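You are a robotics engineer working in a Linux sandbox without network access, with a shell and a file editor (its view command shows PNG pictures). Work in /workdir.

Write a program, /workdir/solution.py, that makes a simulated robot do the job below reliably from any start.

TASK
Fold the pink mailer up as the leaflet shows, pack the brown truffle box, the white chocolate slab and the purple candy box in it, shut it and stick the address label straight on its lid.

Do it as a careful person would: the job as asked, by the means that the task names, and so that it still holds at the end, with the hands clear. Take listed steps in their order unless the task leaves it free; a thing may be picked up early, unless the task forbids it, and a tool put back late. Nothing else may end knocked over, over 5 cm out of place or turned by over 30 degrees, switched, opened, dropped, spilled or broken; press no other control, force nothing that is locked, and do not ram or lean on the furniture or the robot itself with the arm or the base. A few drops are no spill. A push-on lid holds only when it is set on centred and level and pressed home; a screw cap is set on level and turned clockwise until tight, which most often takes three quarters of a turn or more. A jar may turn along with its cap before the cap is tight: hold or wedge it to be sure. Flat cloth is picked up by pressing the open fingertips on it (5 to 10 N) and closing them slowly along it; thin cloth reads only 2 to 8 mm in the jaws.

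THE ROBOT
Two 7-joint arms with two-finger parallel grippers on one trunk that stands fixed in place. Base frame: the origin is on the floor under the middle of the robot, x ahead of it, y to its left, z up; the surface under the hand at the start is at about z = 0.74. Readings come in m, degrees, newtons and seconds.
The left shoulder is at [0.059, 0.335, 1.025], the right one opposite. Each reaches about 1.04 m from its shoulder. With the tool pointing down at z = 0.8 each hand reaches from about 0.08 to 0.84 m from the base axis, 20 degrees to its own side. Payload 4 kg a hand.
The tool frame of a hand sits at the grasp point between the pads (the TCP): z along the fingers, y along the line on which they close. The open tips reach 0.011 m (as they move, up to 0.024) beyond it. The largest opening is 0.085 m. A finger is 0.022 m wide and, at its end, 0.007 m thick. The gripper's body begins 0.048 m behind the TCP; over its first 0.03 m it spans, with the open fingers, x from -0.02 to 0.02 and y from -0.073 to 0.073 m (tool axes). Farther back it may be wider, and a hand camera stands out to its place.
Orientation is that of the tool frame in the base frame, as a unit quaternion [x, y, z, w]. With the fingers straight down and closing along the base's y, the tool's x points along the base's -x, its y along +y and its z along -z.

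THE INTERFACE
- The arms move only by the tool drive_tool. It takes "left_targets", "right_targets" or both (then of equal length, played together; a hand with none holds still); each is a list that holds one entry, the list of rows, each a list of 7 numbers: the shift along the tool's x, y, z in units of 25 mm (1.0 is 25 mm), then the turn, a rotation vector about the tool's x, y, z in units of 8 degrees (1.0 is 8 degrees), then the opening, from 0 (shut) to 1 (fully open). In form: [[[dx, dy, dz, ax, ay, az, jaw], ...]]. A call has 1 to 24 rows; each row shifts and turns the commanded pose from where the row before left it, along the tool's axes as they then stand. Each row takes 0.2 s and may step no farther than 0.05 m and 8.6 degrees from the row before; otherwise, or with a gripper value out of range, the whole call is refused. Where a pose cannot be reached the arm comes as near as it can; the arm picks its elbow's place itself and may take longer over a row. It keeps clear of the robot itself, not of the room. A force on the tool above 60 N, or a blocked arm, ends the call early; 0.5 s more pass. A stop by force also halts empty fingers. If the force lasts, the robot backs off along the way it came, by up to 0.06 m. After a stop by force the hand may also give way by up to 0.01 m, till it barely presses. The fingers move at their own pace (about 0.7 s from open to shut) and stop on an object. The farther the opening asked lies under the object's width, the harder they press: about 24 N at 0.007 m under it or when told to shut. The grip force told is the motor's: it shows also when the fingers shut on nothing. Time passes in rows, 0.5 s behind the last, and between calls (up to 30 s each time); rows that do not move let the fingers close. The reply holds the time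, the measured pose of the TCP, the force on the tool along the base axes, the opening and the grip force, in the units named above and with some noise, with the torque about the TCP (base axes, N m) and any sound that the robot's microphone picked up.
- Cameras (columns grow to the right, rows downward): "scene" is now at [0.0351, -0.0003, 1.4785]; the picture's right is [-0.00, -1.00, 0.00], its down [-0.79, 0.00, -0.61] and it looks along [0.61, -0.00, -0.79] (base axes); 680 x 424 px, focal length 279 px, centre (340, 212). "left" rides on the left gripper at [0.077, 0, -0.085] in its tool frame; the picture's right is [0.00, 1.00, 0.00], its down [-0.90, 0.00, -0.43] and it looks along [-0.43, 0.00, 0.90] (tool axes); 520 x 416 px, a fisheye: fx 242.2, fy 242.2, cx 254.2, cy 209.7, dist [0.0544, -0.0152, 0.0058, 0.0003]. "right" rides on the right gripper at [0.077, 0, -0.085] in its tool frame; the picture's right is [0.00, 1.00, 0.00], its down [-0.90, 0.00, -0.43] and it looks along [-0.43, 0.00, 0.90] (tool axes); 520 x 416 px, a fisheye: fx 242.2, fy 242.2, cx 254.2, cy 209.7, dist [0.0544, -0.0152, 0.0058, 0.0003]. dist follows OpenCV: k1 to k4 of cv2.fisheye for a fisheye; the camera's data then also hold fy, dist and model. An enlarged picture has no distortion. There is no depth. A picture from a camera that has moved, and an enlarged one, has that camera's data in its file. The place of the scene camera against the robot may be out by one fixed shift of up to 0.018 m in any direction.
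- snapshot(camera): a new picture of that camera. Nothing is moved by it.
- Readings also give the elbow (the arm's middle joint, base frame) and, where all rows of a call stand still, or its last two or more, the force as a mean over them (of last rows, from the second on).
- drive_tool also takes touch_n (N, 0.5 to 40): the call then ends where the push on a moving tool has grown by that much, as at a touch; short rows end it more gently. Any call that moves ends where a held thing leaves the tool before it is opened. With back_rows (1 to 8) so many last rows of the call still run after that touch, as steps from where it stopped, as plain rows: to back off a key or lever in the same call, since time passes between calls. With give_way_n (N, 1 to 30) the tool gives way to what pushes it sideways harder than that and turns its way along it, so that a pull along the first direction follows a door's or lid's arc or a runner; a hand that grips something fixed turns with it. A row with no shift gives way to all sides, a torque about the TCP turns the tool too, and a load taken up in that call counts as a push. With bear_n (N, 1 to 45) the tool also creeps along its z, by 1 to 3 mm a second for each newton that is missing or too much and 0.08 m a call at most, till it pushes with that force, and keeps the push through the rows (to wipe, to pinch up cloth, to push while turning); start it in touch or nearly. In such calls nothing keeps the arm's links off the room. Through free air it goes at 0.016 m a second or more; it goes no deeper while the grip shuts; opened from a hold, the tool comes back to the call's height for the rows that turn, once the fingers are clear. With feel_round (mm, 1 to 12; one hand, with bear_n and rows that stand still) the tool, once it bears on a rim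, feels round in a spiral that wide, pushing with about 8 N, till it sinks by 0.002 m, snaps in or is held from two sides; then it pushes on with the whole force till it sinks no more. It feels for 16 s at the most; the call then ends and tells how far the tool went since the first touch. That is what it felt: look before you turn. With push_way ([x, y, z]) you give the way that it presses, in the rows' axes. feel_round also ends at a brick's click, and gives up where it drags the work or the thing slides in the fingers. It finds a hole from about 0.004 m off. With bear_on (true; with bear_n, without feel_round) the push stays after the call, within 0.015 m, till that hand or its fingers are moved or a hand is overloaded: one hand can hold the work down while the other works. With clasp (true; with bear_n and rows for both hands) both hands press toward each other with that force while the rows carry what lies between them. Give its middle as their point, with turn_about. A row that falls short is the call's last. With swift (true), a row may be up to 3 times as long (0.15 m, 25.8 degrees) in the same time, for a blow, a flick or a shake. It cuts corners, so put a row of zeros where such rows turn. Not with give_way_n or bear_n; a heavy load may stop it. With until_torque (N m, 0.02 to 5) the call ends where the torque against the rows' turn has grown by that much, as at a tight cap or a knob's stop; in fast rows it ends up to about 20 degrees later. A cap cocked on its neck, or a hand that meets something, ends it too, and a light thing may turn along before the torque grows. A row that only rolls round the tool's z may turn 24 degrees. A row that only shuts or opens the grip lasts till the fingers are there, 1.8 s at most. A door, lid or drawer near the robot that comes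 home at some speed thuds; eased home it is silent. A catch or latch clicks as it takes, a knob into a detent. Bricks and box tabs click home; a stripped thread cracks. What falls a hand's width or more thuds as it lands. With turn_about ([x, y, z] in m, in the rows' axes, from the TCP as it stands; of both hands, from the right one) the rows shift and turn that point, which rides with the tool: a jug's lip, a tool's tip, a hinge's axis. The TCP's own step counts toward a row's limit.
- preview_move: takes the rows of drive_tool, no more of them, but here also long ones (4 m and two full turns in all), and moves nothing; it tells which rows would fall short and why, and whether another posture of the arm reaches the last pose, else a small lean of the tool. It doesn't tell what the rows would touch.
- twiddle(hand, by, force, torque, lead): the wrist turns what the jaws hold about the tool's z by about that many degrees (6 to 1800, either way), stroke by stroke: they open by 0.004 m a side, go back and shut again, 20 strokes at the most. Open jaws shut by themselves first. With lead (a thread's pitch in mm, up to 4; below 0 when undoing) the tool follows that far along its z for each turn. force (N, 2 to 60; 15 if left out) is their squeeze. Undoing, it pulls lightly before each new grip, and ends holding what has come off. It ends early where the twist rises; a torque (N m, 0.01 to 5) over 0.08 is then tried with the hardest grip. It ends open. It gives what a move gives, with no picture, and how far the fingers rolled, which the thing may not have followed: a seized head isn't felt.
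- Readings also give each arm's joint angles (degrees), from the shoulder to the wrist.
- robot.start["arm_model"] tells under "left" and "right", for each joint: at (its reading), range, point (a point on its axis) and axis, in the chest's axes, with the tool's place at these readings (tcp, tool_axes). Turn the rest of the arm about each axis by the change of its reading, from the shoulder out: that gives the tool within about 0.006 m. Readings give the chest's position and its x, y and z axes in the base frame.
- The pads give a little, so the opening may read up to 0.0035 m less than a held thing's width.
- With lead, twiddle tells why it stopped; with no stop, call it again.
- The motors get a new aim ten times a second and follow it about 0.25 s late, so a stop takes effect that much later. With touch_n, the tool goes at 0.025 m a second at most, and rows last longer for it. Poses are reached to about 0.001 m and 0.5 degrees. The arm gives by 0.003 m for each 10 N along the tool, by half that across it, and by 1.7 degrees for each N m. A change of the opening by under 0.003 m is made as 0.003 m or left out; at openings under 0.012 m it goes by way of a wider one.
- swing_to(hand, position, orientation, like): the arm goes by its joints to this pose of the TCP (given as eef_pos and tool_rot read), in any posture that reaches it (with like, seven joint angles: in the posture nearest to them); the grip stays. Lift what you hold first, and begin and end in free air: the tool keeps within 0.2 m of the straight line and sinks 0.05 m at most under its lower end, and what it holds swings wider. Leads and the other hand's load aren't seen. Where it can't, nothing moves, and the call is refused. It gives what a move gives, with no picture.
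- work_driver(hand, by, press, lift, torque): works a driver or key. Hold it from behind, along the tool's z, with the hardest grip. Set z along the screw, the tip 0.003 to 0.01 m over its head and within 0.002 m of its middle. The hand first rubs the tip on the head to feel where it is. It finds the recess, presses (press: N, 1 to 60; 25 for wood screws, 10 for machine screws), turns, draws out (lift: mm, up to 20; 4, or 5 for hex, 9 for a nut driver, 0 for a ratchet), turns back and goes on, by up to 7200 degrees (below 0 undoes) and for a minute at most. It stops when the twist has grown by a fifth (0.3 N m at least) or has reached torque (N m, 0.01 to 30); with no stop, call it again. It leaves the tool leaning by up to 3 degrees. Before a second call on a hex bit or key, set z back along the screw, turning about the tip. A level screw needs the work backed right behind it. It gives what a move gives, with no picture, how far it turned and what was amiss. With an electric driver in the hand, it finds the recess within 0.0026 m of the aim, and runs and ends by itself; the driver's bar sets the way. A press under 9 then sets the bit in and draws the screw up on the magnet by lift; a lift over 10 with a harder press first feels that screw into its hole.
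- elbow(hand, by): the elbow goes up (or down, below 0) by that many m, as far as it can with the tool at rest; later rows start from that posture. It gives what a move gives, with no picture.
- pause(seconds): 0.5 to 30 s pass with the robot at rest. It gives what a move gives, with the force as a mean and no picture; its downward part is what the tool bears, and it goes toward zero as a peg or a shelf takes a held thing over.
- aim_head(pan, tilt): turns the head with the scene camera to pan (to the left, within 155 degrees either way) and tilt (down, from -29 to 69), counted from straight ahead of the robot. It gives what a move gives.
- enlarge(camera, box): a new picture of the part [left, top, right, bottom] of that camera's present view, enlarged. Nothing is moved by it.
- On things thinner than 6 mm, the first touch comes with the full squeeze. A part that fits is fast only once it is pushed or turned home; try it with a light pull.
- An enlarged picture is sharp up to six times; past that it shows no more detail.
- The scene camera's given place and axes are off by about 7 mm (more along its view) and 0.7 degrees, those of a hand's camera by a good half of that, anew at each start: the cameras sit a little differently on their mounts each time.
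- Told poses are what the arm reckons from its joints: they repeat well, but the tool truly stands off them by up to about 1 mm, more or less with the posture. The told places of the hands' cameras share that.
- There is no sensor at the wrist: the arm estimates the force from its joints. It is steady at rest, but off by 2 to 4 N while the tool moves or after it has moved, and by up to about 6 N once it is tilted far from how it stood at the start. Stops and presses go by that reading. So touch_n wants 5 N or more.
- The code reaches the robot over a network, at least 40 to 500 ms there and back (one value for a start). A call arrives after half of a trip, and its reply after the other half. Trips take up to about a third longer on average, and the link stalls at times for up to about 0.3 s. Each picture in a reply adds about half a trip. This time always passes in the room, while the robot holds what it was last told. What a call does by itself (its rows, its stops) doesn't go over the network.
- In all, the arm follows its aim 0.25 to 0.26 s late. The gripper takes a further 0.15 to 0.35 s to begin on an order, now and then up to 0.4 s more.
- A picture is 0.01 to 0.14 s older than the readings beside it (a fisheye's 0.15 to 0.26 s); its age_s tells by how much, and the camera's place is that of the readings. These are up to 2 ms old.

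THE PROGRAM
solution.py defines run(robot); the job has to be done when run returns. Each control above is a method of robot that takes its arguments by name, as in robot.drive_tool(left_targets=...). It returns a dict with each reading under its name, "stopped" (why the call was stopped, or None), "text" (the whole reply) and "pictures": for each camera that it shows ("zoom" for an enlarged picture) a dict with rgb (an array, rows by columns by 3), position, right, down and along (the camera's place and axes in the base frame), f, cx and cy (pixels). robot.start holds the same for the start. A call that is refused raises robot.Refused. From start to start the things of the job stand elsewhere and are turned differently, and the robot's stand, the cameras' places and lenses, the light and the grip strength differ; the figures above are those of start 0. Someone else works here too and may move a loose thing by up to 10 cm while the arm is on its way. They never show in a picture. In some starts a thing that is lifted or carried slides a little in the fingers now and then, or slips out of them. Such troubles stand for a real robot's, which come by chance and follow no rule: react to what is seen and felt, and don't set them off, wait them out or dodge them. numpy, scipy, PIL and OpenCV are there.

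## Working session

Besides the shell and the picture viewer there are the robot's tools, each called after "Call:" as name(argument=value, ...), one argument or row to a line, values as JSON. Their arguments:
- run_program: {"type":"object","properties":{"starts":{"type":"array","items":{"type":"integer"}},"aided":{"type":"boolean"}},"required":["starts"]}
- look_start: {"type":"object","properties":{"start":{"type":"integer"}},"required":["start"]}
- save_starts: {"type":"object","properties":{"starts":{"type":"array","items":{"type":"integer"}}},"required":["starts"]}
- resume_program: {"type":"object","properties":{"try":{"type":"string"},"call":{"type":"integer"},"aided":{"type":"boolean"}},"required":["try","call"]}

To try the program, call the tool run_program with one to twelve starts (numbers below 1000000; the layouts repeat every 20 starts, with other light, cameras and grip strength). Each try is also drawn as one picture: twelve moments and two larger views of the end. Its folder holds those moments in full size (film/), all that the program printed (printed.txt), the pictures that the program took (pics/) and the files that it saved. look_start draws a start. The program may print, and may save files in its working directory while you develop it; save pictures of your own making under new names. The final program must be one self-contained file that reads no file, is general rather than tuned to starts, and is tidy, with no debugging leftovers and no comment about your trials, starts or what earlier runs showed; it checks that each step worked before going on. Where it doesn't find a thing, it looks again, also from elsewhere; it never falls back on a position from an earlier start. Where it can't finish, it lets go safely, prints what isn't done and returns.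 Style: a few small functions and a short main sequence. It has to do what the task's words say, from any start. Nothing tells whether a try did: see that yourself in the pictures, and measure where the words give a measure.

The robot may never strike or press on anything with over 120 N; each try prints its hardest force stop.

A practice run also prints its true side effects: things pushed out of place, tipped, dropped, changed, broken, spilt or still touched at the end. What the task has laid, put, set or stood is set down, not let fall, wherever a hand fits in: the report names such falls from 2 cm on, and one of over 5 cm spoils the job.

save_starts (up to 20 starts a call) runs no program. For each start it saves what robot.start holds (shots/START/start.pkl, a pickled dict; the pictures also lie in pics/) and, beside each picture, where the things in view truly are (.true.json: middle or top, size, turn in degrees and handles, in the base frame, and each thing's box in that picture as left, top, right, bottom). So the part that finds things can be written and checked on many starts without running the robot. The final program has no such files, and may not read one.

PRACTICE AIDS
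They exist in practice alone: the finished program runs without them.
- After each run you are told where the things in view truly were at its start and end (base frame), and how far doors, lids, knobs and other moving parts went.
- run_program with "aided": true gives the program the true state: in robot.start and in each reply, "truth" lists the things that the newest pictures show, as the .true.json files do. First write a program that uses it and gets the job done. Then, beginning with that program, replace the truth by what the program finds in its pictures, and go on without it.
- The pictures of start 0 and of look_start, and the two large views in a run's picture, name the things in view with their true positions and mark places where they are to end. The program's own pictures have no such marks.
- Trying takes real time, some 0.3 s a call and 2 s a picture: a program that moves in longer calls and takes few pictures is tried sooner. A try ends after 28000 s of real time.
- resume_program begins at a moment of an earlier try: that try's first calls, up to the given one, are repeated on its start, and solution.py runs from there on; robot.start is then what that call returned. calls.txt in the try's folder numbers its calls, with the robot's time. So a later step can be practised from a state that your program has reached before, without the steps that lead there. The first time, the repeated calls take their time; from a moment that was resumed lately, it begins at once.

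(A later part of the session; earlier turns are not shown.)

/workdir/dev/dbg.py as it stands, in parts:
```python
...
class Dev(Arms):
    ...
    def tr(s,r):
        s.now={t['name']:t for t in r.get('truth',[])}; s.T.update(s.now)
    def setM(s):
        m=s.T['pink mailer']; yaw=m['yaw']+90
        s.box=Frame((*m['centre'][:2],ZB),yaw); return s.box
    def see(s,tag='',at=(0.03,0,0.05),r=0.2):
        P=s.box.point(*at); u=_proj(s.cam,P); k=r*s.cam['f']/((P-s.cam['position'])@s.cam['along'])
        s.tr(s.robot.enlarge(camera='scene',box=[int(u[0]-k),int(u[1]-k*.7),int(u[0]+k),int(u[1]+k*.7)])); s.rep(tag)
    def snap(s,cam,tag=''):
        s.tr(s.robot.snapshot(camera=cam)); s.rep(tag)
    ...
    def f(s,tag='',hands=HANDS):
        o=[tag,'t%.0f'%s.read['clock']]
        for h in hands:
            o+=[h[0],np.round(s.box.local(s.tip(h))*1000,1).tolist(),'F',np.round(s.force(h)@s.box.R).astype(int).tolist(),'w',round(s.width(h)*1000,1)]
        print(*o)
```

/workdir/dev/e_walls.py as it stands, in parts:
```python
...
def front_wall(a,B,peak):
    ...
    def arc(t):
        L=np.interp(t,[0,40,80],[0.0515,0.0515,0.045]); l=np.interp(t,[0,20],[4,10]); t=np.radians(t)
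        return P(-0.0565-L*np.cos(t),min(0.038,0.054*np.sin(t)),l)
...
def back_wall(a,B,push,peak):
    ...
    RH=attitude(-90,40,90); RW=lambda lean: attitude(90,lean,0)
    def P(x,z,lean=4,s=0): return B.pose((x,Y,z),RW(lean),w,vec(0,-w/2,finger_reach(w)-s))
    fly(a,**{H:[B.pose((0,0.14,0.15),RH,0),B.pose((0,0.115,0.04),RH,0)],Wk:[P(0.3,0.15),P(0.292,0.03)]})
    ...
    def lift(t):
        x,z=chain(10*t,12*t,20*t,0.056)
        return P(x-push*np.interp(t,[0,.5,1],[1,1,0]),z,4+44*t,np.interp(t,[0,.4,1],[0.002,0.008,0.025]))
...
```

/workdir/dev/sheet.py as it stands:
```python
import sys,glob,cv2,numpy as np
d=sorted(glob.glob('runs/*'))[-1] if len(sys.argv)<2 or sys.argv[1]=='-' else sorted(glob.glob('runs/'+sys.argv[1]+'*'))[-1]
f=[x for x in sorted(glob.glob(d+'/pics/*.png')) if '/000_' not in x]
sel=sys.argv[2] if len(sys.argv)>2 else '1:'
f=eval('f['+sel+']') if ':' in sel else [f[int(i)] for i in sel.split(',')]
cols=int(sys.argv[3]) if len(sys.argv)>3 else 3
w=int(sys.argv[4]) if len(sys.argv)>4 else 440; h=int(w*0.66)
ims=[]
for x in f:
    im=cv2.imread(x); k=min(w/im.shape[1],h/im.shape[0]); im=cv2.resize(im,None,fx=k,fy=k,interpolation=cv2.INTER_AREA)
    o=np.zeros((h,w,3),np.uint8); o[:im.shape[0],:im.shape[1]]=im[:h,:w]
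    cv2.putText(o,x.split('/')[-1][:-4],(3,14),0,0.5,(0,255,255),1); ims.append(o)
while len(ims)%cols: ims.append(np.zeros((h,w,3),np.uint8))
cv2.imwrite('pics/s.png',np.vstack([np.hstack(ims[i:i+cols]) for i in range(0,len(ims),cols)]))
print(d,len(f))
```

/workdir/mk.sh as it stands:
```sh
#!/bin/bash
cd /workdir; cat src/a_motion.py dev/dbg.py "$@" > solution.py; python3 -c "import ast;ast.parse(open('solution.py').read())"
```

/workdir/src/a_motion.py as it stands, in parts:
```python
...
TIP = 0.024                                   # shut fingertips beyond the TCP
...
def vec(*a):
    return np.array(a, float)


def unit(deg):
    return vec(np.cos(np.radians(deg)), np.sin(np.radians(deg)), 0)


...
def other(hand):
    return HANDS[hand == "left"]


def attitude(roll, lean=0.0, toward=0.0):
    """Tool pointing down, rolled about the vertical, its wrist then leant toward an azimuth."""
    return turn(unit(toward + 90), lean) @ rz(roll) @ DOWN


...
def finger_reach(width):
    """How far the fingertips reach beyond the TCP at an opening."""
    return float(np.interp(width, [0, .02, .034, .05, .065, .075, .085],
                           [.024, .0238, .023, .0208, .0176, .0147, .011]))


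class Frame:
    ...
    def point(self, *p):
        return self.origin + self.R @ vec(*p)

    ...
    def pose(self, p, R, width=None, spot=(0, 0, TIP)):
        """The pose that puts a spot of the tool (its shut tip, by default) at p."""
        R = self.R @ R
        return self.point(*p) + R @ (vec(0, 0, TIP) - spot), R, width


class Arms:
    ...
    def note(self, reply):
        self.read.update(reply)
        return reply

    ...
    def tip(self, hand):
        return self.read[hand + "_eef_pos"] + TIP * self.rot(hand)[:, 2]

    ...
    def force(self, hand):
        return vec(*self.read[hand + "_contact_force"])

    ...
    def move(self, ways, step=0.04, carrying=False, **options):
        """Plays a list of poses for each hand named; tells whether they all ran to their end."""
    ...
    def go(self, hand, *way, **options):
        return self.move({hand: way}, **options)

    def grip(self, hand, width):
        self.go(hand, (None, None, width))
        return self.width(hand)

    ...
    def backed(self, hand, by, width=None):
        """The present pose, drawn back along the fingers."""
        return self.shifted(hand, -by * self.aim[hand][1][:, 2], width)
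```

Call:
run_program(
  starts=[9,2,49],
  aided=true,
)

```text
start 9: the program ran to its end; ended at 43 s after 34 calls; force stops 0; side effects: gift mailer is still touched; picture: runs/023_start9/film.png
truly, at the start (base frame, m): pink mailer middle [0.549, -0.051, 0.749], turned 0.0 degrees; brown truffle box middle [0.639, 0.343, 0.757], turned 98.0 degrees; pink mailer inside top [0.549, -0.047, 0.751], turned 0.0 degrees; white chocolate slab middle [0.476, 0.308, 0.756], turned -105.0 degrees; purple candy box middle [0.374, 0.26, 0.757], turned 17.0 degrees; address label middle [0.513, -0.34, 0.824], turned -90.0 degrees; pink mailer front wall middle [0.55, -0.139, 0.749], turned to 0.0 degrees (shut 90.0, open 0.0); pink mailer left front ear middle [0.435, -0.138, 0.749], turned to -0.0 degrees (shut 90.0, open 0.0); parcel board middle [0.56, -0.02, 0.744], turned -90.0 degrees; pink mailer left outer wall middle [0.424, -0.052, 0.749], turned to -0.0 degrees (shut 90.0, open 0.0); pink mailer right front ear middle [0.665, -0.137, 0.749], turned to -0.0 degrees (shut 90.0, open 0.0); pink mailer left wall top middle [0.389, -0.052, 0.749], turned to -0.0 degrees (shut 90.0, open 0.0); pink mailer right outer wall middle [0.674, -0.05, 0.749], turned to 0.0 degrees (shut 90.0, open 0.0); pink mailer back wall middle [0.548, 0.037, 0.749], turned to -0.0 degrees (shut 90.0, open 0.0); label feeder middle [0.571, -0.34, 0.785], turned -90.0 degrees; pink mailer left back ear middle [0.433, 0.035, 0.749], turned to 0.0 degrees (shut 90.0, open 0.0)
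truly, at the end (base frame, m): pink mailer middle [0.55, -0.05, 0.749], turned 0.0 degrees; brown truffle box middle [0.639, 0.343, 0.757], turned 98.0 degrees; pink mailer inside top [0.55, -0.046, 0.751], turned 0.0 degrees; white chocolate slab middle [0.476, 0.308, 0.756], turned -105.0 degrees; purple candy box middle [0.374, 0.26, 0.757], turned 17.0 degrees; address label middle [0.513, -0.34, 0.824], turned -90.0 degrees; pink mailer front wall middle [0.551, -0.138, 0.753], turned to 5.9 degrees (shut 90.0, open 0.0); parcel board middle [0.56, -0.02, 0.744], turned -90.0 degrees; pink mailer right front ear middle [0.666, -0.136, 0.753], turned to 0.0 degrees (shut 90.0, open 0.0); pink mailer back wall middle [0.55, 0.038, 0.749], turned to 0.0 degrees (shut 90.0, open 0.0); pink mailer right outer wall middle [0.675, -0.049, 0.749], turned to 0.0 degrees (shut 90.0, open 0.0); pink mailer right back ear middle [0.665, 0.037, 0.749], turned to 0.0 degrees (shut 90.0, open 0.0); pink mailer right wall top middle [0.71, -0.049, 0.749], turned to -0.0 degrees (shut 90.0, open 0.0); pink mailer left front ear middle [0.436, -0.137, 0.753], turned to 0.0 degrees (shut 90.0, open 0.0); pink mailer left outer wall middle [0.425, -0.051, 0.749], turned to 0.0 degrees (shut 90.0, open 0.0); pink mailer right inner wall middle [0.744, -0.049, 0.749], turned to -0.0 degrees (shut 90.0, open 0.0)
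truly, parts that move: pink mailer front wall turns from 90 (shut) to 0 (open) degrees: 0 at the start, 0 to 21.3 on the way, 5.9 at the end; pink mailer left front ear turns from 90 (shut) to 0 (open) degrees: -0 at the start, -0 to -0 on the way, 0 at the end; pink mailer left outer wall turns from 90 (shut) to 0 (open) degrees: -0 at the start, -0 to -0 on the way, 0 at the end; pink mailer right front ear turns from 90 (shut) to 0 (open) degrees: -0 at the start, -0 to -0 on the way, 0 at the end; pink mailer left wall top turns from 90 (shut) to 0 (open) degrees: -0 at the start, -0 to -0 on the way, -0 at the end; pink mailer right outer wall turns from 90 (shut) to 0 (open) degrees: 0 at the start, 0 to 0 on the way, 0 at the end; pink mailer back wall turns from 90 (shut) to 0 (open) degrees: -0 at the start, -0 to -0 on the way, 0 at the end; pink mailer left back ear turns from 90 (shut) to 0 (open) degrees: 0 at the start, 0 to 0 on the way, 0 at the end
8 -0.001 0.011 0.045 4 push x-117.6 z0.6 F[-11, 2, 3] w46.7 | up x-115.0 z17.0 F[-11, -1, -2] w46.7 FW 15.4
11 -0.002 0.011 0.045 4 push x-117.5 z0.7 F[-10, 1, 3] w46.7 | up x-114.8 z18.2 F[-10, 0, -3] w46.7 FW 17.6
6 -0.001 0.011 0.045 4 push x-117.5 z0.1 F[-12, 3, 2] w46.7 | up x-114.5 z16.7 F[-10, 1, -2] w46.4 FW 19.1
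8 -0.001 0.008 0.045 4 push x-117.2 z0.6 F[-6, 1, 1] w46.1 | up x-113.7 z17.2 F[-5, 0, -4] w46.1 FW 21.3
NOTE stopped in row 3 (right hand): the held thing left the tool; the commanded pose is now the measured one []
8 -0.001 0.011 0.02 4 push x-118.2 z0.7 F[-11, 3, 3] w20.8 | up x-105.5 z19.2 F[2, 1, -2] w19.5 FW 6.1
8 -0.001 0.011 0.045 6 push x-117.5 z0.5 F[-11, 3, 2] w46.7 | up x-114.2 z17.4 F[-9, 1, -2] w46.7 FW 19.5

start 2: the program ran to its end; ended at 37 s after 33 calls; force stops 0; side effects: gift mailer is still touched; picture: runs/023_start2/film.png
truly, at the start (base frame, m): pink mailer middle [0.515, -0.07, 0.749], turned -90.0 degrees; brown truffle box middle [0.588, 0.251, 0.757], turned 85.0 degrees; pink mailer inside top [0.519, -0.07, 0.751], turned -90.0 degrees; white chocolate slab middle [0.424, 0.239, 0.756], turned -162.0 degrees; purple candy box middle [0.726, 0.225, 0.757], turned -26.0 degrees; address label middle [0.563, -0.39, 0.824], turned -90.0 degrees; pink mailer right outer wall middle [0.515, -0.195, 0.749], turned to 0.0 degrees (shut 90.0, open 0.0); pink mailer right wall top middle [0.515, -0.23, 0.749], turned to -0.0 degrees (shut 90.0, open 0.0); pink mailer right inner wall middle [0.515, -0.264, 0.749], turned to -0.0 degrees (shut 90.0, open 0.0); pink mailer right front ear middle [0.428, -0.185, 0.749], turned to -0.0 degrees (shut 90.0, open 0.0); pink mailer right back ear middle [0.602, -0.185, 0.749], turned to 0.0 degrees (shut 90.0, open 0.0); pink mailer front wall middle [0.427, -0.07, 0.749], turned to 0.0 degrees (shut 90.0, open 0.0); pink mailer back wall middle [0.603, -0.07, 0.749], turned to -0.0 degrees (shut 90.0, open 0.0); parcel board middle [0.61, -0.07, 0.744], turned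 -90.0 degrees; pink mailer left inner wall middle [0.515, 0.124, 0.749], turned to -0.0 degrees (shut 90.0, open 0.0); pink mailer right lid wing middle [0.69, -0.175, 0.749], turned to 0.0 degrees (shut 90.0, open 0.0)
truly, at the end (base frame, m): pink mailer middle [0.522, -0.072, 0.749], turned -89.0 degrees; brown truffle box middle [0.588, 0.251, 0.757], turned 85.0 degrees; pink mailer inside top [0.526, -0.072, 0.751], turned -89.0 degrees; white chocolate slab middle [0.424, 0.239, 0.756], turned -162.0 degrees; purple candy box middle [0.726, 0.225, 0.757], turned -26.0 degrees; address label middle [0.564, -0.39, 0.824], turned -90.0 degrees; pink mailer front wall middle [0.434, -0.074, 0.751], turned to 2.0 degrees (shut 90.0, open 0.0); pink mailer right front ear middle [0.437, -0.189, 0.751], turned to 0.0 degrees (shut 90.0, open 0.0); pink mailer back wall middle [0.61, -0.07, 0.749], turned to 0.0 degrees (shut 90.0, open 0.0); parcel board middle [0.611, -0.07, 0.744], turned -90.0 degrees; pink mailer right outer wall middle [0.524, -0.197, 0.749], turned to 0.0 degrees (shut 90.0, open 0.0); pink mailer right back ear middle [0.611, -0.185, 0.75], turned to 0.1 degrees (shut 90.0, open 0.0); pink mailer left outer wall middle [0.519, 0.053, 0.75], turned to 0.4 degrees (shut 90.0, open 0.0); pink mailer right wall top middle [0.525, -0.232, 0.749], turned to 0.0 degrees (shut 90.0, open 0.0); pink mailer left front ear middle [0.433, 0.041, 0.751], turned to 0.0 degrees (shut 90.0, open 0.0); pink mailer left back ear middle [0.606, 0.044, 0.75], turned to 0.1 degrees (shut 90.0, open 0.0)
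truly, parts that move: pink mailer right outer wall turns from 90 (shut) to 0 (open) degrees: 0 at the start, 0 to 0.1 on the way, 0 at the end; pink mailer right wall top turns from 90 (shut) to 0 (open) degrees: -0 at the start, -0 to -0 on the way, 0 at the end; pink mailer right inner wall turns from 90 (shut) to 0 (open) degrees: -0 at the start, -0 to -0 on the way, -0 at the end; pink mailer right front ear turns from 90 (shut) to 0 (open) degrees: -0 at the start, -0 to -0 on the way, 0 at the end; pink mailer right back ear turns from 90 (shut) to 0 (open) degrees: 0 at the start, 0 to 0.1 on the way, 0.1 at the end; pink mailer front wall turns from 90 (shut) to 0 (open) degrees: 0 at the start, 0 to 15.2 on the way, 2 at the end; pink mailer back wall turns from 90 (shut) to 0 (open) degrees: -0 at the start, -0 to -0 on the way, 0 at the end; pink mailer left inner wall turns from 90 (shut) to 0 (open) degrees: -0 at the start, -0 to -0 on the way, -0 at the end
8 -0.001 0.011 0.045 4 push x-116.2 z0.8 F[-13, 0, 8] w47.9 | up x-113.8 z15.2 F[-12, 0, -1] w47.5 FW 13.5
11 -0.002 0.011 0.045 4 push x-116.2 z1.0 F[-13, -1, 10] w47.9 | up x-113.0 z16.0 F[-11, 2, 0] w47.2 FW 14.4
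6 -0.001 0.011 0.045 4 push x-115.9 z0.8 F[-11, 2, 8] w47.9 | up x-113.2 z15.3 F[-12, 3, -2] w47.2 FW 14.7
8 -0.001 0.008 0.045 4 push x-116.4 z1.0 F[-8, 1, 5] w46.9 | up x-108.5 z18.3 F[0, 0, 1] w45.2 FW 0.0
8 -0.001 0.011 0.02 4 push x-116.8 z1.1 F[-13, 1, 9] w22.4 | up x-113.6 z16.3 F[-11, 1, -2] w22.4 FW 14.0
8 -0.001 0.011 0.045 6 push x-116.1 z0.9 F[-11, 1, 5] w47.5 | up x-113.1 z16.2 F[-11, 0, -3] w47.2 FW 15.2

start 49: the program ran to its end; ended at 46 s after 34 calls; force stops 0; side effects: gift mailer is still touched; picture: runs/023_start49/film.png
truly, at the start (base frame, m): pink mailer middle [0.549, -0.051, 0.749], turned 0.0 degrees; brown truffle box middle [0.639, 0.343, 0.757], turned 98.0 degrees; pink mailer inside top [0.549, -0.047, 0.751], turned 0.0 degrees; white chocolate slab middle [0.476, 0.308, 0.756], turned -105.0 degrees; purple candy box middle [0.374, 0.26, 0.757], turned 17.0 degrees; address label middle [0.513, -0.34, 0.824], turned -90.0 degrees; pink mailer tuck flap middle [0.547, 0.206, 0.749], turned to 0.0 degrees (shut 90.0, open 0.0); pink mailer front wall middle [0.55, -0.138, 0.749], turned to 0.0 degrees (shut 90.0, open 0.0); pink mailer lid middle [0.548, 0.124, 0.749], turned to 0.0 degrees (shut 90.0, open 0.0); pink mailer left lid wing middle [0.443, 0.123, 0.749], turned to 0.0 degrees (shut 90.0, open 0.0); pink mailer left front ear middle [0.435, -0.138, 0.749], turned to -0.0 degrees (shut 90.0, open 0.0); label feeder middle [0.571, -0.34, 0.785], turned -90.0 degrees; pink mailer left outer wall middle [0.424, -0.052, 0.749], turned to -0.0 degrees (shut 90.0, open 0.0); pink mailer right front ear middle [0.665, -0.137, 0.749], turned to -0.0 degrees (shut 90.0, open 0.0); parcel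 board middle [0.56, -0.02, 0.744], turned -90.0 degrees; pink mailer right lid wing middle [0.653, 0.125, 0.749], turned to 0.0 degrees (shut 90.0, open 0.0)
truly, at the end (base frame, m): pink mailer middle [0.55, -0.05, 0.749], turned 0.0 degrees; brown truffle box middle [0.639, 0.343, 0.757], turned 98.0 degrees; pink mailer inside top [0.55, -0.046, 0.751], turned 0.0 degrees; white chocolate slab middle [0.476, 0.308, 0.756], turned -105.0 degrees; purple candy box middle [0.374, 0.26, 0.757], turned 17.0 degrees; address label middle [0.514, -0.34, 0.824], turned -90.0 degrees; pink mailer front wall middle [0.551, -0.138, 0.752], turned to 5.4 degrees (shut 90.0, open 0.0); parcel board middle [0.56, -0.02, 0.744], turned -90.0 degrees; pink mailer right front ear middle [0.666, -0.136, 0.752], turned to 0.0 degrees (shut 90.0, open 0.0); pink mailer back wall middle [0.55, 0.038, 0.749], turned to 0.0 degrees (shut 90.0, open 0.0); pink mailer right outer wall middle [0.675, -0.05, 0.749], turned to 0.0 degrees (shut 90.0, open 0.0); pink mailer right back ear middle [0.665, 0.037, 0.749], turned to 0.0 degrees (shut 90.0, open 0.0); pink mailer right wall top middle [0.71, -0.049, 0.749], turned to -0.0 degrees (shut 90.0, open 0.0); pink mailer left front ear middle [0.436, -0.138, 0.752], turned to 0.0 degrees (shut 90.0, open 0.0); pink mailer left outer wall middle [0.425, -0.051, 0.75], turned to 0.1 degrees (shut 90.0, open 0.0); pink mailer right inner wall middle [0.744, -0.049, 0.749], turned to -0.0 degrees (shut 90.0, open 0.0)
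truly, parts that move: pink mailer tuck flap turns from 90 (shut) to 0 (open) degrees: 0 at the start, 0 to 0 on the way, 0 at the end; pink mailer front wall turns from 90 (shut) to 0 (open) degrees: 0 at the start, 0 to 20 on the way, 5.4 at the end; pink mailer lid turns from 90 (shut) to 0 (open) degrees: 0 at the start, 0 to 0 on the way, 0 at the end; pink mailer left lid wing turns from 90 (shut) to 0 (open) degrees: 0 at the start, 0 to 0 on the way, 0 at the end; pink mailer left front ear turns from 90 (shut) to 0 (open) degrees: -0 at the start, -0 to -0 on the way, 0 at the end; pink mailer left outer wall turns from 90 (shut) to 0 (open) degrees: -0 at the start, -0 to 0.1 on the way, 0.1 at the end; pink mailer right front ear turns from 90 (shut) to 0 (open) degrees: -0 at the start, -0 to -0 on the way, 0 at the end; pink mailer right lid wing turns from 90 (shut) to 0 (open) degrees: 0 at the start, 0 to 0 on the way, 0 at the end
8 -0.001 0.011 0.045 4 push x-117.3 z1.0 F[-9, 1, 5] w47.6 | up x-115.0 z16.6 F[-11, 1, -2] w47.6 FW 14.6
11 -0.002 0.011 0.045 4 push x-117.3 z1.1 F[-9, 2, 6] w47.6 | up x-114.8 z17.0 F[-8, -2, -2] w47.6 FW 15.9
6 -0.001 0.011 0.045 4 push x-117.3 z0.7 F[-10, 2, 4] w47.6 | up x-114.6 z17.1 F[-9, 1, -2] w47.6 FW 18.3
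8 -0.001 0.008 0.045 4 push x-117.4 z0.7 F[-6, 2, 2] w46.8 | up x-114.4 z17.4 F[-4, -1, -4] w46.4 FW 20.0
NOTE stopped in row 3 (right hand): the held thing left the tool; the commanded pose is now the measured one []
8 -0.001 0.011 0.02 4 push x-117.9 z1.1 F[-10, 1, 5] w22.0 | up x-104.9 z18.0 F[0, -1, 1] w20.4 FW 5.8
8 -0.001 0.011 0.045 6 push x-117.2 z0.9 F[-10, 2, 5] w48.0 | up x-114.6 z17.3 F[-9, 2, -2] w47.6 FW 19.0
```

```bash
cd /workdir
python3 - <<'EOF'
s=open('dev/e_walls.py').read()
s=s.replace("w=0.045","w=0.05").replace("lean=4:","lean=8:").replace("lean=4,s=0","lean=8,s=0").replace("[0,20],[4,10]","[0,20],[8,8]").replace("4+44*t","8+40*t")
open('dev/e_walls.py','w').write(s)
EOF
./mk.sh dev/e_walls.py
```

```text
(no output)
```

Call:
run_program(
  starts=[9],
  aided=true,
)

```text
start 9: the program ran to its end; ended at 62 s after 34 calls; force stops 0; side effects: none; picture: runs/024_start9/film.png
truly, at the start (base frame, m): pink mailer middle [0.549, -0.051, 0.749], turned 0.0 degrees; brown truffle box middle [0.639, 0.343, 0.757], turned 98.0 degrees; pink mailer inside top [0.549, -0.047, 0.751], turned 0.0 degrees; white chocolate slab middle [0.476, 0.308, 0.756], turned -105.0 degrees; purple candy box middle [0.374, 0.26, 0.757], turned 17.0 degrees; address label middle [0.513, -0.34, 0.824], turned -90.0 degrees; pink mailer front wall middle [0.55, -0.139, 0.749], turned to 0.0 degrees (shut 90.0, open 0.0); pink mailer left front ear middle [0.435, -0.138, 0.749], turned to -0.0 degrees (shut 90.0, open 0.0); parcel board middle [0.56, -0.02, 0.744], turned -90.0 degrees; pink mailer left outer wall middle [0.424, -0.052, 0.749], turned to -0.0 degrees (shut 90.0, open 0.0); pink mailer right front ear middle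 [0.665, -0.137, 0.749], turned to -0.0 degrees (shut 90.0, open 0.0); pink mailer left wall top middle [0.389, -0.052, 0.749], turned to -0.0 degrees (shut 90.0, open 0.0); pink mailer right outer wall middle [0.674, -0.05, 0.749], turned to 0.0 degrees (shut 90.0, open 0.0); pink mailer back wall middle [0.548, 0.037, 0.749], turned to -0.0 degrees (shut 90.0, open 0.0); label feeder middle [0.571, -0.34, 0.785], turned -90.0 degrees; pink mailer left back ear middle [0.433, 0.035, 0.749], turned to 0.0 degrees (shut 90.0, open 0.0)
truly, at the end (base frame, m): pink mailer middle [0.551, -0.046, 0.749], turned 0.0 degrees; brown truffle box middle [0.639, 0.343, 0.757], turned 98.0 degrees; pink mailer inside top [0.551, -0.042, 0.751], turned 0.0 degrees; white chocolate slab middle [0.476, 0.308, 0.756], turned -105.0 degrees; purple candy box middle [0.374, 0.26, 0.757], turned 17.0 degrees; address label middle [0.513, -0.34, 0.824], turned -90.0 degrees; label feeder middle [0.571, -0.34, 0.785], turned -90.0 degrees; pink mailer tuck flap middle [0.549, 0.21, 0.758], turned to 17.0 degrees (shut 90.0, open 0.0); pink mailer left front ear middle [0.437, -0.13, 0.764], turned to 0.0 degrees (shut 90.0, open 0.0); pink mailer left lid wing middle [0.444, 0.128, 0.75], turned to 0.0 degrees (shut 90.0, open 0.0); pink mailer front wall middle [0.552, -0.13, 0.765], turned to 29.1 degrees (shut 90.0, open 0.0)
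truly, parts that move: pink mailer front wall turns from 90 (shut) to 0 (open) degrees: 0 at the start, 0 to 61.7 on the way, 29.1 at the end; pink mailer left front ear turns from 90 (shut) to 0 (open) degrees: -0 at the start, -0 to -0 on the way, 0 at the end; pink mailer left outer wall turns from 90 (shut) to 0 (open) degrees: -0 at the start, -0.1 to -0 on the way, -0 at the end; pink mailer right front ear turns from 90 (shut) to 0 (open) degrees: -0 at the start, -0 to -0 on the way, 0 at the end; pink mailer left wall top turns from 90 (shut) to 0 (open) degrees: -0 at the start, -0 to 0.9 on the way, 0.9 at the end; pink mailer right outer wall turns from 90 (shut) to 0 (open) degrees: 0 at the start, 0 to 0.2 on the way, 0.2 at the end; pink mailer back wall turns from 90 (shut) to 0 (open) degrees: -0 at the start, -0 to -0 on the way, 0 at the end; pink mailer left back ear turns from 90 (shut) to 0 (open) degrees: 0 at the start, 0 to 0.1 on the way, 0.1 at the end
edge t9 l [-10.5, -30.6, 8.5] F [7, 5, 23] w 0.0 r [-92.5, -30.4, 0.3] F [-12, 3, 2] w 51.5
up t12 l [-10.3, -30.8, 8.5] F [6, 4, 22] w 0.0 r [-58.0, -30.8, 54.1] F [-19, 11, 27] w 53.6
pinch t14 l [-9.9, -31.1, 8.5] F [7, 4, 22] w 0.0 r [-93.3, -31.0, 49.5] F [-28, 12, 32] w 0.8
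NOTE stopped in row 3 (right hand): the held thing left the tool; the commanded pose is now the measured one []
142 t21 r [-32.6, -30.6, 18.9] F [0, -1, 0] w 0.0
 SEE peak [0.549, -0.046, 0.749] 1.0 0 BW=0 FW=29 LFE=0 LOW=0 RBE=0 RFE=0 RIW=0 ROW=0 RWT=0
 SEE rest [0.549, -0.046, 0.749] 1.0 0 BW=0 FW=29 LFE=0 LOW=0 RBE=0 RFE=0 RIW=0 ROW=0 RWT=0
 SEE front [0.549, -0.046, 0.749] 1.0 0 BW=0 FW=29 LFE=0 LOW=0 RBE=0 RFE=0 RIW=0 ROW=0 RWT=0
edge t32 l [259.8, 29.8, 0.5] F [9, -2, 1] w 52.0 r [0.5, 114.6, 9.0] F [-3, 7, 34] w 0.0
lift t35 l [223.7, 30.8, 91.3] F [-1, -3, -2] w 50.4 r [0.3, 114.2, 9.0] F [-4, 7, 35] w 0.0
 SEE lift [0.55, -0.046, 0.75] 1.0 0 FW=29 LBE=0 LFE=0 LIW=-0 LLW=0 LOW=-0 LWT=1 L=-0 TF=17
pinch t37 l [240.5, 30.6, 72.4] F [-3, 0, 0] w 0.0 r [1.0, 114.2, 9.1] F [-4, 7, 35] w 0.0
swing t41 l [-0.5, 29.4, 191.9] F [-1, -2, -1] w 0.0 r [1.2, 114.0, 9.1] F [-3, 6, 34] w 0.0
 SEE swing [0.55, -0.046, 0.75] 0.0 0 BW=0 FW=29 LBE=0 LFE=0 LIW=-0 LLW=0 LOW=-0 LWT=1 L=-0
 SEE rest1 [0.551, -0.046, 0.75] 0.0 0 FW=29 LBE=0 LFE=0 LIW=-0 LLW=0 LOW=-0 LWT=1 L=-0 TF=17
peak t52 l [15.3, 39.5, 32.7] F [-2, -2, -2] w 0.0 r [1.3, 113.4, 9.4] F [-2, 4, 34] w 0.0
 SEE peak [0.551, -0.046, 0.75] 0.0 0 BW=0 FW=29 LBE=0 LFE=0 LIW=-0 LLW=0 LOW=-0 LWT=1 L=-0
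 SEE rest [0.551, -0.046, 0.75] 0.0 0 FW=29 LBE=0 LFE=0 LIW=-0 LLW=0 LOW=-0 LWT=1 L=-0 TF=17
 SEE end [0.551, -0.046, 0.749] 0.0 0 FW=29 LFE=0 LLW=0 TF=17
```

```bash
cd /workdir; python3 dev/sheet.py - 1: 3 400
```

```text
runs/024_start9 9
```

View /workdir/pics/s.png

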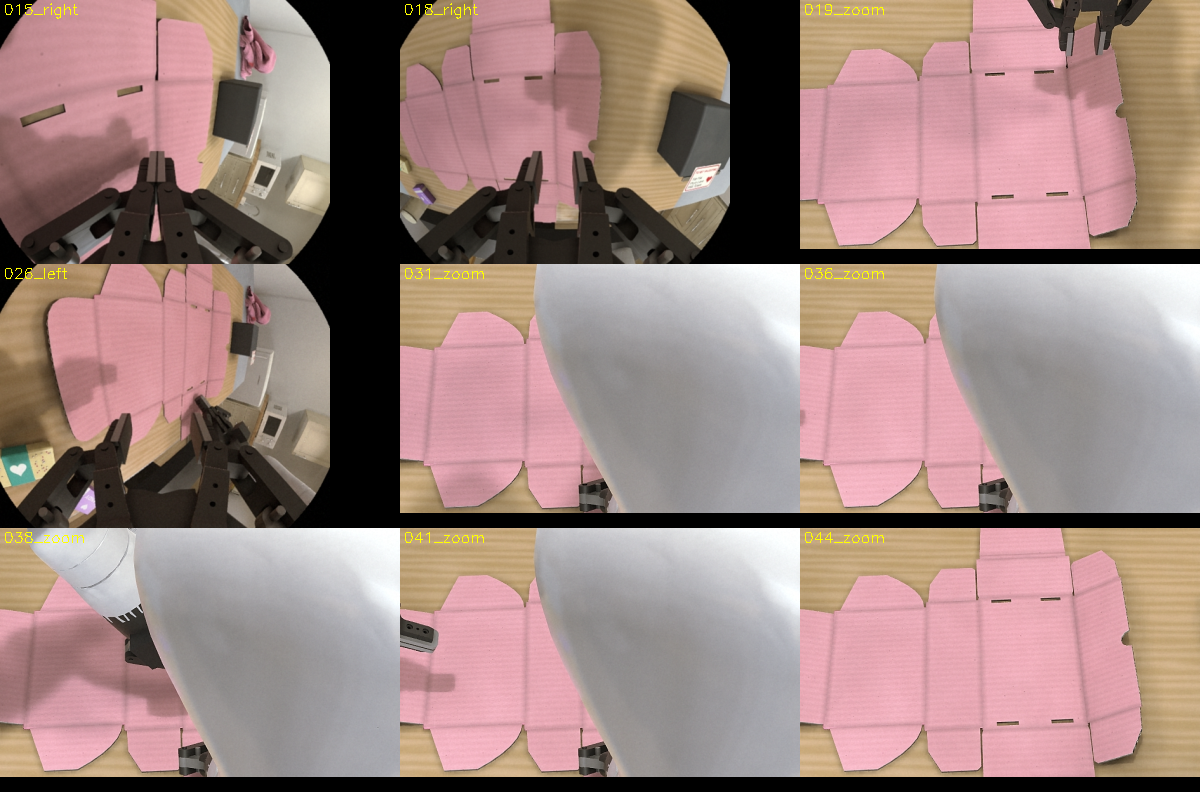

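```bash
cd /workdir
cat > src/b_fold.py <<'EOF'


# The mailer's frame: origin under the middle of its floor, x toward the lid, y to the left.
CARD = 0.003
HALF_X, HALF_Y = 0.0565, 0.093        # hinges round the floor
WALL, BACK, LID, FLAP = 0.0625, 0.0635, 0.109, 0.056
OUTER, RIM, INNER = 0.063, 0.007, 0.061
EAR_Y, WING_Y = 0.090, 0.082
SCOOP = 0.05                          # opening while one finger works on an edge


class Hinge(Frame):
    """A level crease: x runs out along the flat panel; lean is outward, roll is +-90 (jaws across it)."""

    def __init__(self, box, x, y, outward, roll):
        super().__init__(box.point(x, y, CARD / 2), box.yaw + outward)
        self.roll = roll

    def at(self, xz, lean, width, spot=(0, 0, TIP)):
        return self.pose((xz[0], 0, xz[1]), attitude(self.roll, lean), width, spot)

    def pad(self, xz, lean, depth=0.0):
        """The outer finger's pad at xz, that far up from its tip."""
        return self.at(xz, lean, SCOOP, (0, -np.sign(self.roll) * SCOOP / 2, finger_reach(SCOOP) - depth))

    def pinch(self, angle, radius=0.03, width=0.0, base=(0, 0)):
        return self.at(base + polar(radius, angle), 90 - angle, width)


def polar(radius, deg):
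    return radius * unit(deg)[:2]


def fly(arms, ways):
    """Quick moves through free air."""
    return arms.move({hand: [*way, way[-1]] for hand, way in ways.items()}, step=0.1, swift=True)


def raised(pose, by):
    return (pose[0] + (0, 0, by), *pose[1:])


def parked(hand):
    return vec(0.40, 0.42 if hand == "left" else -0.42, 1.05), attitude(0), None


def pressing(pose):
    """The rows that bring a shut fingertip down on the card and load it."""
    return [raised(pose, z) for z in (0.012, 0.002, -0.008)]


def lift_edge(arms, hand, hinge, length, angle, push, hold):
    """Pushes on a flat panel's edge and takes it up by friction, which leaves it bent up."""
    floor = -CARD / 2 - 0.001
    start = hinge.pad((length + 0.007, floor), 8)
    arms.move({hand: [raised(start, z) for z in (0.009, 0.003, 0)], **({other(hand): pressing(hold)} if hold else {})})
    reach = length - push
    arms.go(hand, hinge.pad((reach, floor), 8), step=0.006)
    arc = [t for t in (5, 10, 16, 23, 31, 40) if t < angle - 4] + [angle]
    arms.go(hand, *[hinge.pad(polar(reach, t) * (1, 1.05) - (0, CARD / 2), 8) for t in arc])
    return arms.force(hand) @ hinge.R @ (1, 0, 0.5) > 5
EOF
cat > dev/e_walls.py <<'EOF'
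def front_wall(a,B,peak):
    H,Wk='left','right'; Y=-0.03
    G=Hinge(B,-HALF_X,Y,180,-90); hold=B.pose((-0.01,Y,0),attitude(180,35,0),0)
    s=G.pad((WALL+0.007,0),8)
    fly(a,{H:[raised(hold,0.15),raised(hold,0.04)],Wk:[raised(s,0.15),raised(s,0.03)]})
    print('lifted',lift_edge(a,Wk,G,WALL,52,0.011,hold)); a.f('lift')
    a.go(Wk,G.pad((0.05,0.045),12),G.pad((0.068,0.03),16),G.pad((0.066,0.007),20),
      *[G.pad(polar(WALL-0.003,t),l,d) for t,l,d in ((22,20,.014),(32,20,.015),(44,18,.018),(58,14,.022),(72,8,.028))],G.pinch(90,width=0.02),G.pinch(90),G.pinch(90),G.pinch(90),step=0.02); a.f('pinch')
    fly(a,{H:[a.backed(H,0.06),parked(H)]})
    a.go(Wk,*[G.pinch(t,base=vec(0,-0.002)) for t in np.linspace(90,peak,9)[1:]]); a.f(peak,[Wk]); a.snap('right','peak')
    a.go(Wk,*[G.pinch(t) for t in np.linspace(peak,90,8)[1:]]); a.grip(Wk,0.025); a.go(Wk,G.pinch(90,0.12,0.025)); a.snap('right','rest')
def back_wall(a,B,push,peak):
    H,Wk='right','left'; Y=0.03
    hold=B.pose((0,0.115,0),attitude(-90,40,90),0)
    G=Hinge(B,HALF_X+BACK+LID,Y,0,90); K=Hinge(B,HALF_X,Y,0,90)
    s=G.pad((FLAP+0.007,0),8)
    fly(a,{H:[raised(hold,0.15),raised(hold,0.04)],Wk:[raised(s,0.15),raised(s,0.03)]})
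    print('lifted',lift_edge(a,Wk,G,FLAP,50,push,hold)); a.f('lift')
    a.go(Wk,G.pad((0.046,0.04),16),G.pad((0.064,0.028),28),G.pad((0.062,0.006),40),
      *[G.pad(polar(FLAP-0.002,t),l,d) for t,l,d in ((22,40,.014),(32,40,.02))],G.pinch(48,0.028,0.02),*[G.pinch(48,0.028)]*3,step=0.02); a.f('pinch'); a.snap('left','pinch')
    pin=lambda b,l,f,w=0:K.pinch(b+l+f,0.028,w,polar(BACK,b)+polar(LID,b+l))
    a.go(Wk,*[pin(98*t,15*min(1,4*t),48-58*t) for t in np.linspace(0,1,13)[1:]]); a.f('swing'); a.snap('left','swing')
    a.go(Wk,*[pin(b,15,-10) for b in (88,78,68)]); a.grip(Wk,0.03)
    def Q(t,gap=0.0,r=0.052):
        return K.at(polar(r,t)+polar(0.0075+gap,t-90),np.interp(t,[60,90,140],[68,55,30]),0,vec(0,0,TIP-0.005))
    fly(a,{Wk:[a.backed(Wk,0.06),K.at((0.25,0.22),50,0),K.at((0.2,0.1),68,0)]}); a.snap('left','rest1')
    a.go(Wk,Q(52,0.01),*[Q(t) for t in np.linspace(56,peak,13)]); a.f('peak'); a.snap('left','peak')
    a.go(Wk,*[Q(t) for t in np.linspace(peak,80,8)[1:]],K.at((0.15,0.1),60,0)); a.snap('left','rest')
    fly(a,{H:[a.backed(H,0.05),B.pose((0,0.2,0.25),attitude(-90,20,90),0),parked(H)],Wk:[K.at((0.2,0.25),30,0),parked(Wk)]}); a.see('end')
def run(robot):
    a=Dev(robot); B=a.box
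    front_wall(a,B,142)
    B=a.setM()
    back_wall(a,B,0.009,146)
EOF
sed -i 's#cat src/a_motion.py dev/dbg.py#cat src/a_motion.py src/b_fold.py dev/dbg.py#' mk.sh; ./mk.sh dev/e_walls.py
```

```text
(no output)
```

Call:
run_program(
  starts=[9],
  aided=true,
)

```text
start 9: the program ran to its end; ended at 70 s after 32 calls; force stops 0; side effects: none; picture: runs/025_start9/film.png
truly, at the start (base frame, m): pink mailer middle [0.549, -0.051, 0.749], turned 0.0 degrees; brown truffle box middle [0.639, 0.343, 0.757], turned 98.0 degrees; pink mailer inside top [0.549, -0.047, 0.751], turned 0.0 degrees; white chocolate slab middle [0.476, 0.308, 0.756], turned -105.0 degrees; purple candy box middle [0.374, 0.26, 0.757], turned 17.0 degrees; address label middle [0.513, -0.34, 0.824], turned -90.0 degrees; pink mailer front wall middle [0.55, -0.139, 0.749], turned to 0.0 degrees (shut 90.0, open 0.0); pink mailer left front ear middle [0.435, -0.138, 0.749], turned to -0.0 degrees (shut 90.0, open 0.0); parcel board middle [0.56, -0.02, 0.744], turned -90.0 degrees; pink mailer left outer wall middle [0.424, -0.052, 0.749], turned to -0.0 degrees (shut 90.0, open 0.0); pink mailer right front ear middle [0.665, -0.137, 0.749], turned to -0.0 degrees (shut 90.0, open 0.0); pink mailer left wall top middle [0.389, -0.052, 0.749], turned to -0.0 degrees (shut 90.0, open 0.0); pink mailer right outer wall middle [0.674, -0.05, 0.749], turned to 0.0 degrees (shut 90.0, open 0.0); pink mailer back wall middle [0.548, 0.037, 0.749], turned to -0.0 degrees (shut 90.0, open 0.0); label feeder middle [0.571, -0.34, 0.785], turned -90.0 degrees; pink mailer left back ear middle [0.433, 0.035, 0.749], turned to 0.0 degrees (shut 90.0, open 0.0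)
truly, at the end (base frame, m): pink mailer middle [0.554, -0.052, 0.749], turned -1.0 degrees; brown truffle box middle [0.639, 0.343, 0.757], turned 98.0 degrees; pink mailer inside top [0.554, -0.048, 0.751], turned -1.0 degrees; white chocolate slab middle [0.476, 0.308, 0.756], turned -105.0 degrees; purple candy box middle [0.374, 0.26, 0.757], turned 17.0 degrees; address label middle [0.513, -0.34, 0.824], turned -90.0 degrees; label feeder middle [0.571, -0.34, 0.785], turned -90.0 degrees; pink mailer tuck flap middle [0.557, 0.084, 0.934], turned to 7.6 degrees (shut 90.0, open 0.0); pink mailer left lid wing middle [0.451, 0.056, 0.857], turned to 0.1 degrees (shut 90.0, open 0.0); pink mailer left front ear middle [0.437, -0.115, 0.778], turned to -1.0 degrees (shut 90.0, open 0.0); pink mailer front wall middle [0.552, -0.118, 0.779], turned to 71.8 degrees (shut 90.0, open 0.0)
truly, parts that move: pink mailer front wall turns from 90 (shut) to 0 (open) degrees: 0 at the start, 0 to 140.5 on the way, 71.8 at the end; pink mailer left front ear turns from 90 (shut) to 0 (open) degrees: -0 at the start, -5.4 to -0 on the way, -1 at the end; pink mailer left outer wall turns from 90 (shut) to 0 (open) degrees: -0 at the start, -0.1 to 2.2 on the way, -0 at the end; pink mailer right front ear turns from 90 (shut) to 0 (open) degrees: -0 at the start, -5.4 to -0 on the way, -1.1 at the end; pink mailer left wall top turns from 90 (shut) to 0 (open) degrees: -0 at the start, -0 to 1.5 on the way, 1.5 at the end; pink mailer right outer wall turns from 90 (shut) to 0 (open) degrees: 0 at the start, 0 to 0.1 on the way, 0 at the end; pink mailer back wall turns from 90 (shut) to 0 (open) degrees: -0 at the start, -0 to 138.7 on the way, 138.7 at the end;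 pink mailer left back ear turns from 90 (shut) to 0 (open) degrees: 0 at the start, -4.4 to 0.2 on the way, -0.8 at the end
lifted True
lift t11 l [-11.1, -31.1, 8.5] F [7, 6, 23] w 0.0 r [-72.2, -29.8, 45.8] F [-10, 3, 7] w 51.5
pinch t16 l [-11.2, -31.2, 8.5] F [7, 6, 23] w 0.0 r [-56.5, -29.8, 32.9] F [-1, -2, 1] w 3.2
142 t23 r [-32.4, -30.6, 22.1] F [-2, 2, 7] w 2.9
 SEE peak [0.551, -0.051, 0.75] 0.0 0 BW=0 FW=140 LFE=-5 LOW=-0 RBE=0 RFE=-5 RIW=-0 ROW=0 RWT=0
 SEE rest [0.549, -0.049, 0.75] 0.0 0 BW=0 FW=72 LFE=-1 LOW=-0 RBE=0 RFE=-1 RIW=-0 ROW=0 RWT=0
lifted True
lift t38 l [241.6, 28.2, 40.6] F [9, -2, 6] w 51.5 r [-0.3, 114.7, 9.1] F [-4, 9, 37] w 0.0
pinch t41 l [243.3, 30.3, 23.8] F [-5, -5, 0] w 2.9 r [-0.0, 114.5, 9.1] F [-3, 8, 37] w 0.0
 SEE pinch [0.55, -0.049, 0.75] 0.0 0 FW=72 LBE=0 LFE=-1 LIW=0 LLW=0 LOW=0 LWT=1 L=4 TF=43
swing t45 l [1.4, 30.9, 190.5] F [4, 2, -13] w 3.2 r [0.0, 111.8, 9.3] F [-2, 4, 35] w 0.0
 SEE swing [0.553, -0.052, 0.752] -1.0 1 BW=104 LBE=0 LFE=-1 LIW=0 LLW=0 LOW=1 LWT=2 L=4 TF=-3
 SEE rest1 [0.553, -0.051, 0.75] -1.0 0 BW=44 FW=72 LBE=0 LFE=-1 LIW=0 LOW=-0 LWT=2 L=1 TF=8
peak t56 l [16.7, 30.7, 37.3] F [5, 3, 5] w 0.0 r [1.0, 111.2, 9.3] F [-1, 2, 34] w 0.0
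 SEE peak [0.553, -0.052, 0.749] -1.0 0 BW=139 FW=72 LBE=-4 LFE=-1 LIW=0 LLW=0 LOW=-0 LWT=2 L=1
 SEE rest [0.554, -0.052, 0.75] -1.0 0 FW=72 LBE=-1 LFE=-1 LIW=0 LLW=0 LOW=-0 LWT=2 L=1 TF=8
 SEE end [0.554, -0.052, 0.749] -1.0 0 FW=72 LFE=-1 LLW=0 TF=8
```

```bash
cd /workdir; python3 dev/sheet.py - 1: 4 330
```

```text
runs/025_start9 8
```

View /workdir/pics/s.png

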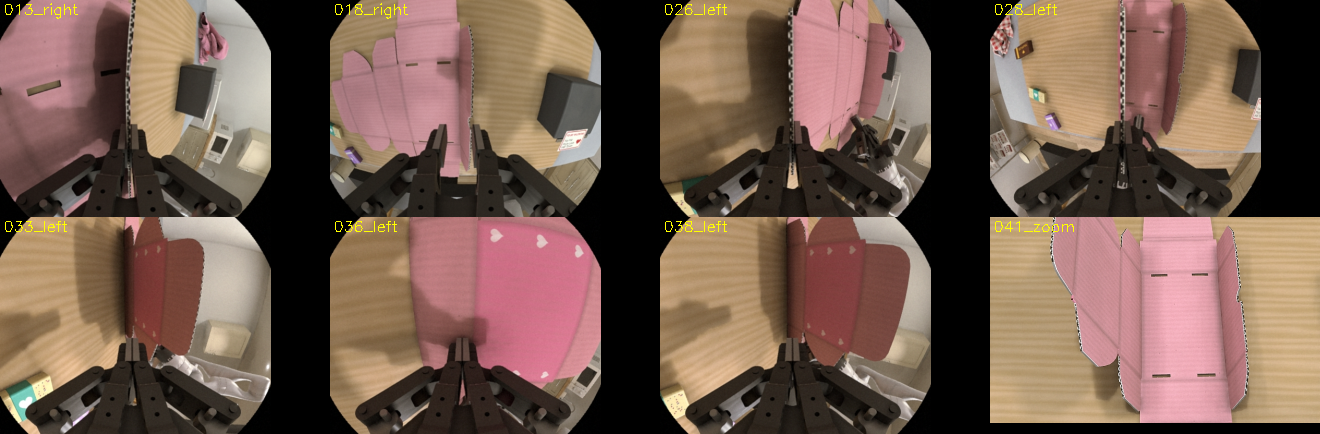

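```bash
cd /workdir; head -14 runs/025_start9/calls.txt | tr '\n' ';'; cat > dev/e.py <<'EOF'
def run(robot):
    a=Dev(robot); B=a.box; Wk='right'
    a.snap('right'); B=a.setM()
    G=Hinge(B,-HALF_X,-0.03,180,-90)
    def cyc(pk,hold):
        a.go(Wk,G.pinch(90,width=0.0)); a.grip(Wk,0); t0=a.read['clock']
        a.go(Wk,G.pinch(pk,base=vec(0,-0.001)))
        if hold: a.note(robot.pause(seconds=hold))
        a.go(Wk,G.pinch(90)); t1=a.read['clock']; a.go(Wk,G.pinch(90,width=0.02),G.pinch(90,width=0.04),G.pinch(90,width=0.06),G.pinch(90,0.04,width=0.085))
        a.tr(robot.snapshot(camera='right')); print(pk,hold,'span %.1f'%(t1-t0),a.now['pink mailer front wall']['now'])
    for pk,h in ((110,0),(110,2),(110,5),(110,10),(125,0),(125,3),(140,0),(140,3)): cyc(pk,h)
    robot.pause(seconds=5); a.snap('right')
EOF
./mk.sh dev/e.py
```

```text
1 1.1 s pause;2 1.2 s snapshot;3 6.8 s drive_tool;4 8.0 s drive_tool;5 9.2 s drive_tool;6 11.2 s drive_tool;7 15.8 s drive_tool;8 20.8 s drive_tool;9 23.1 s drive_tool;10 23.2 s snapshot;11 25.4 s drive_tool;12 27.4 s drive_tool;13 28.6 s drive_tool;14 28.7 s snapshot;
```

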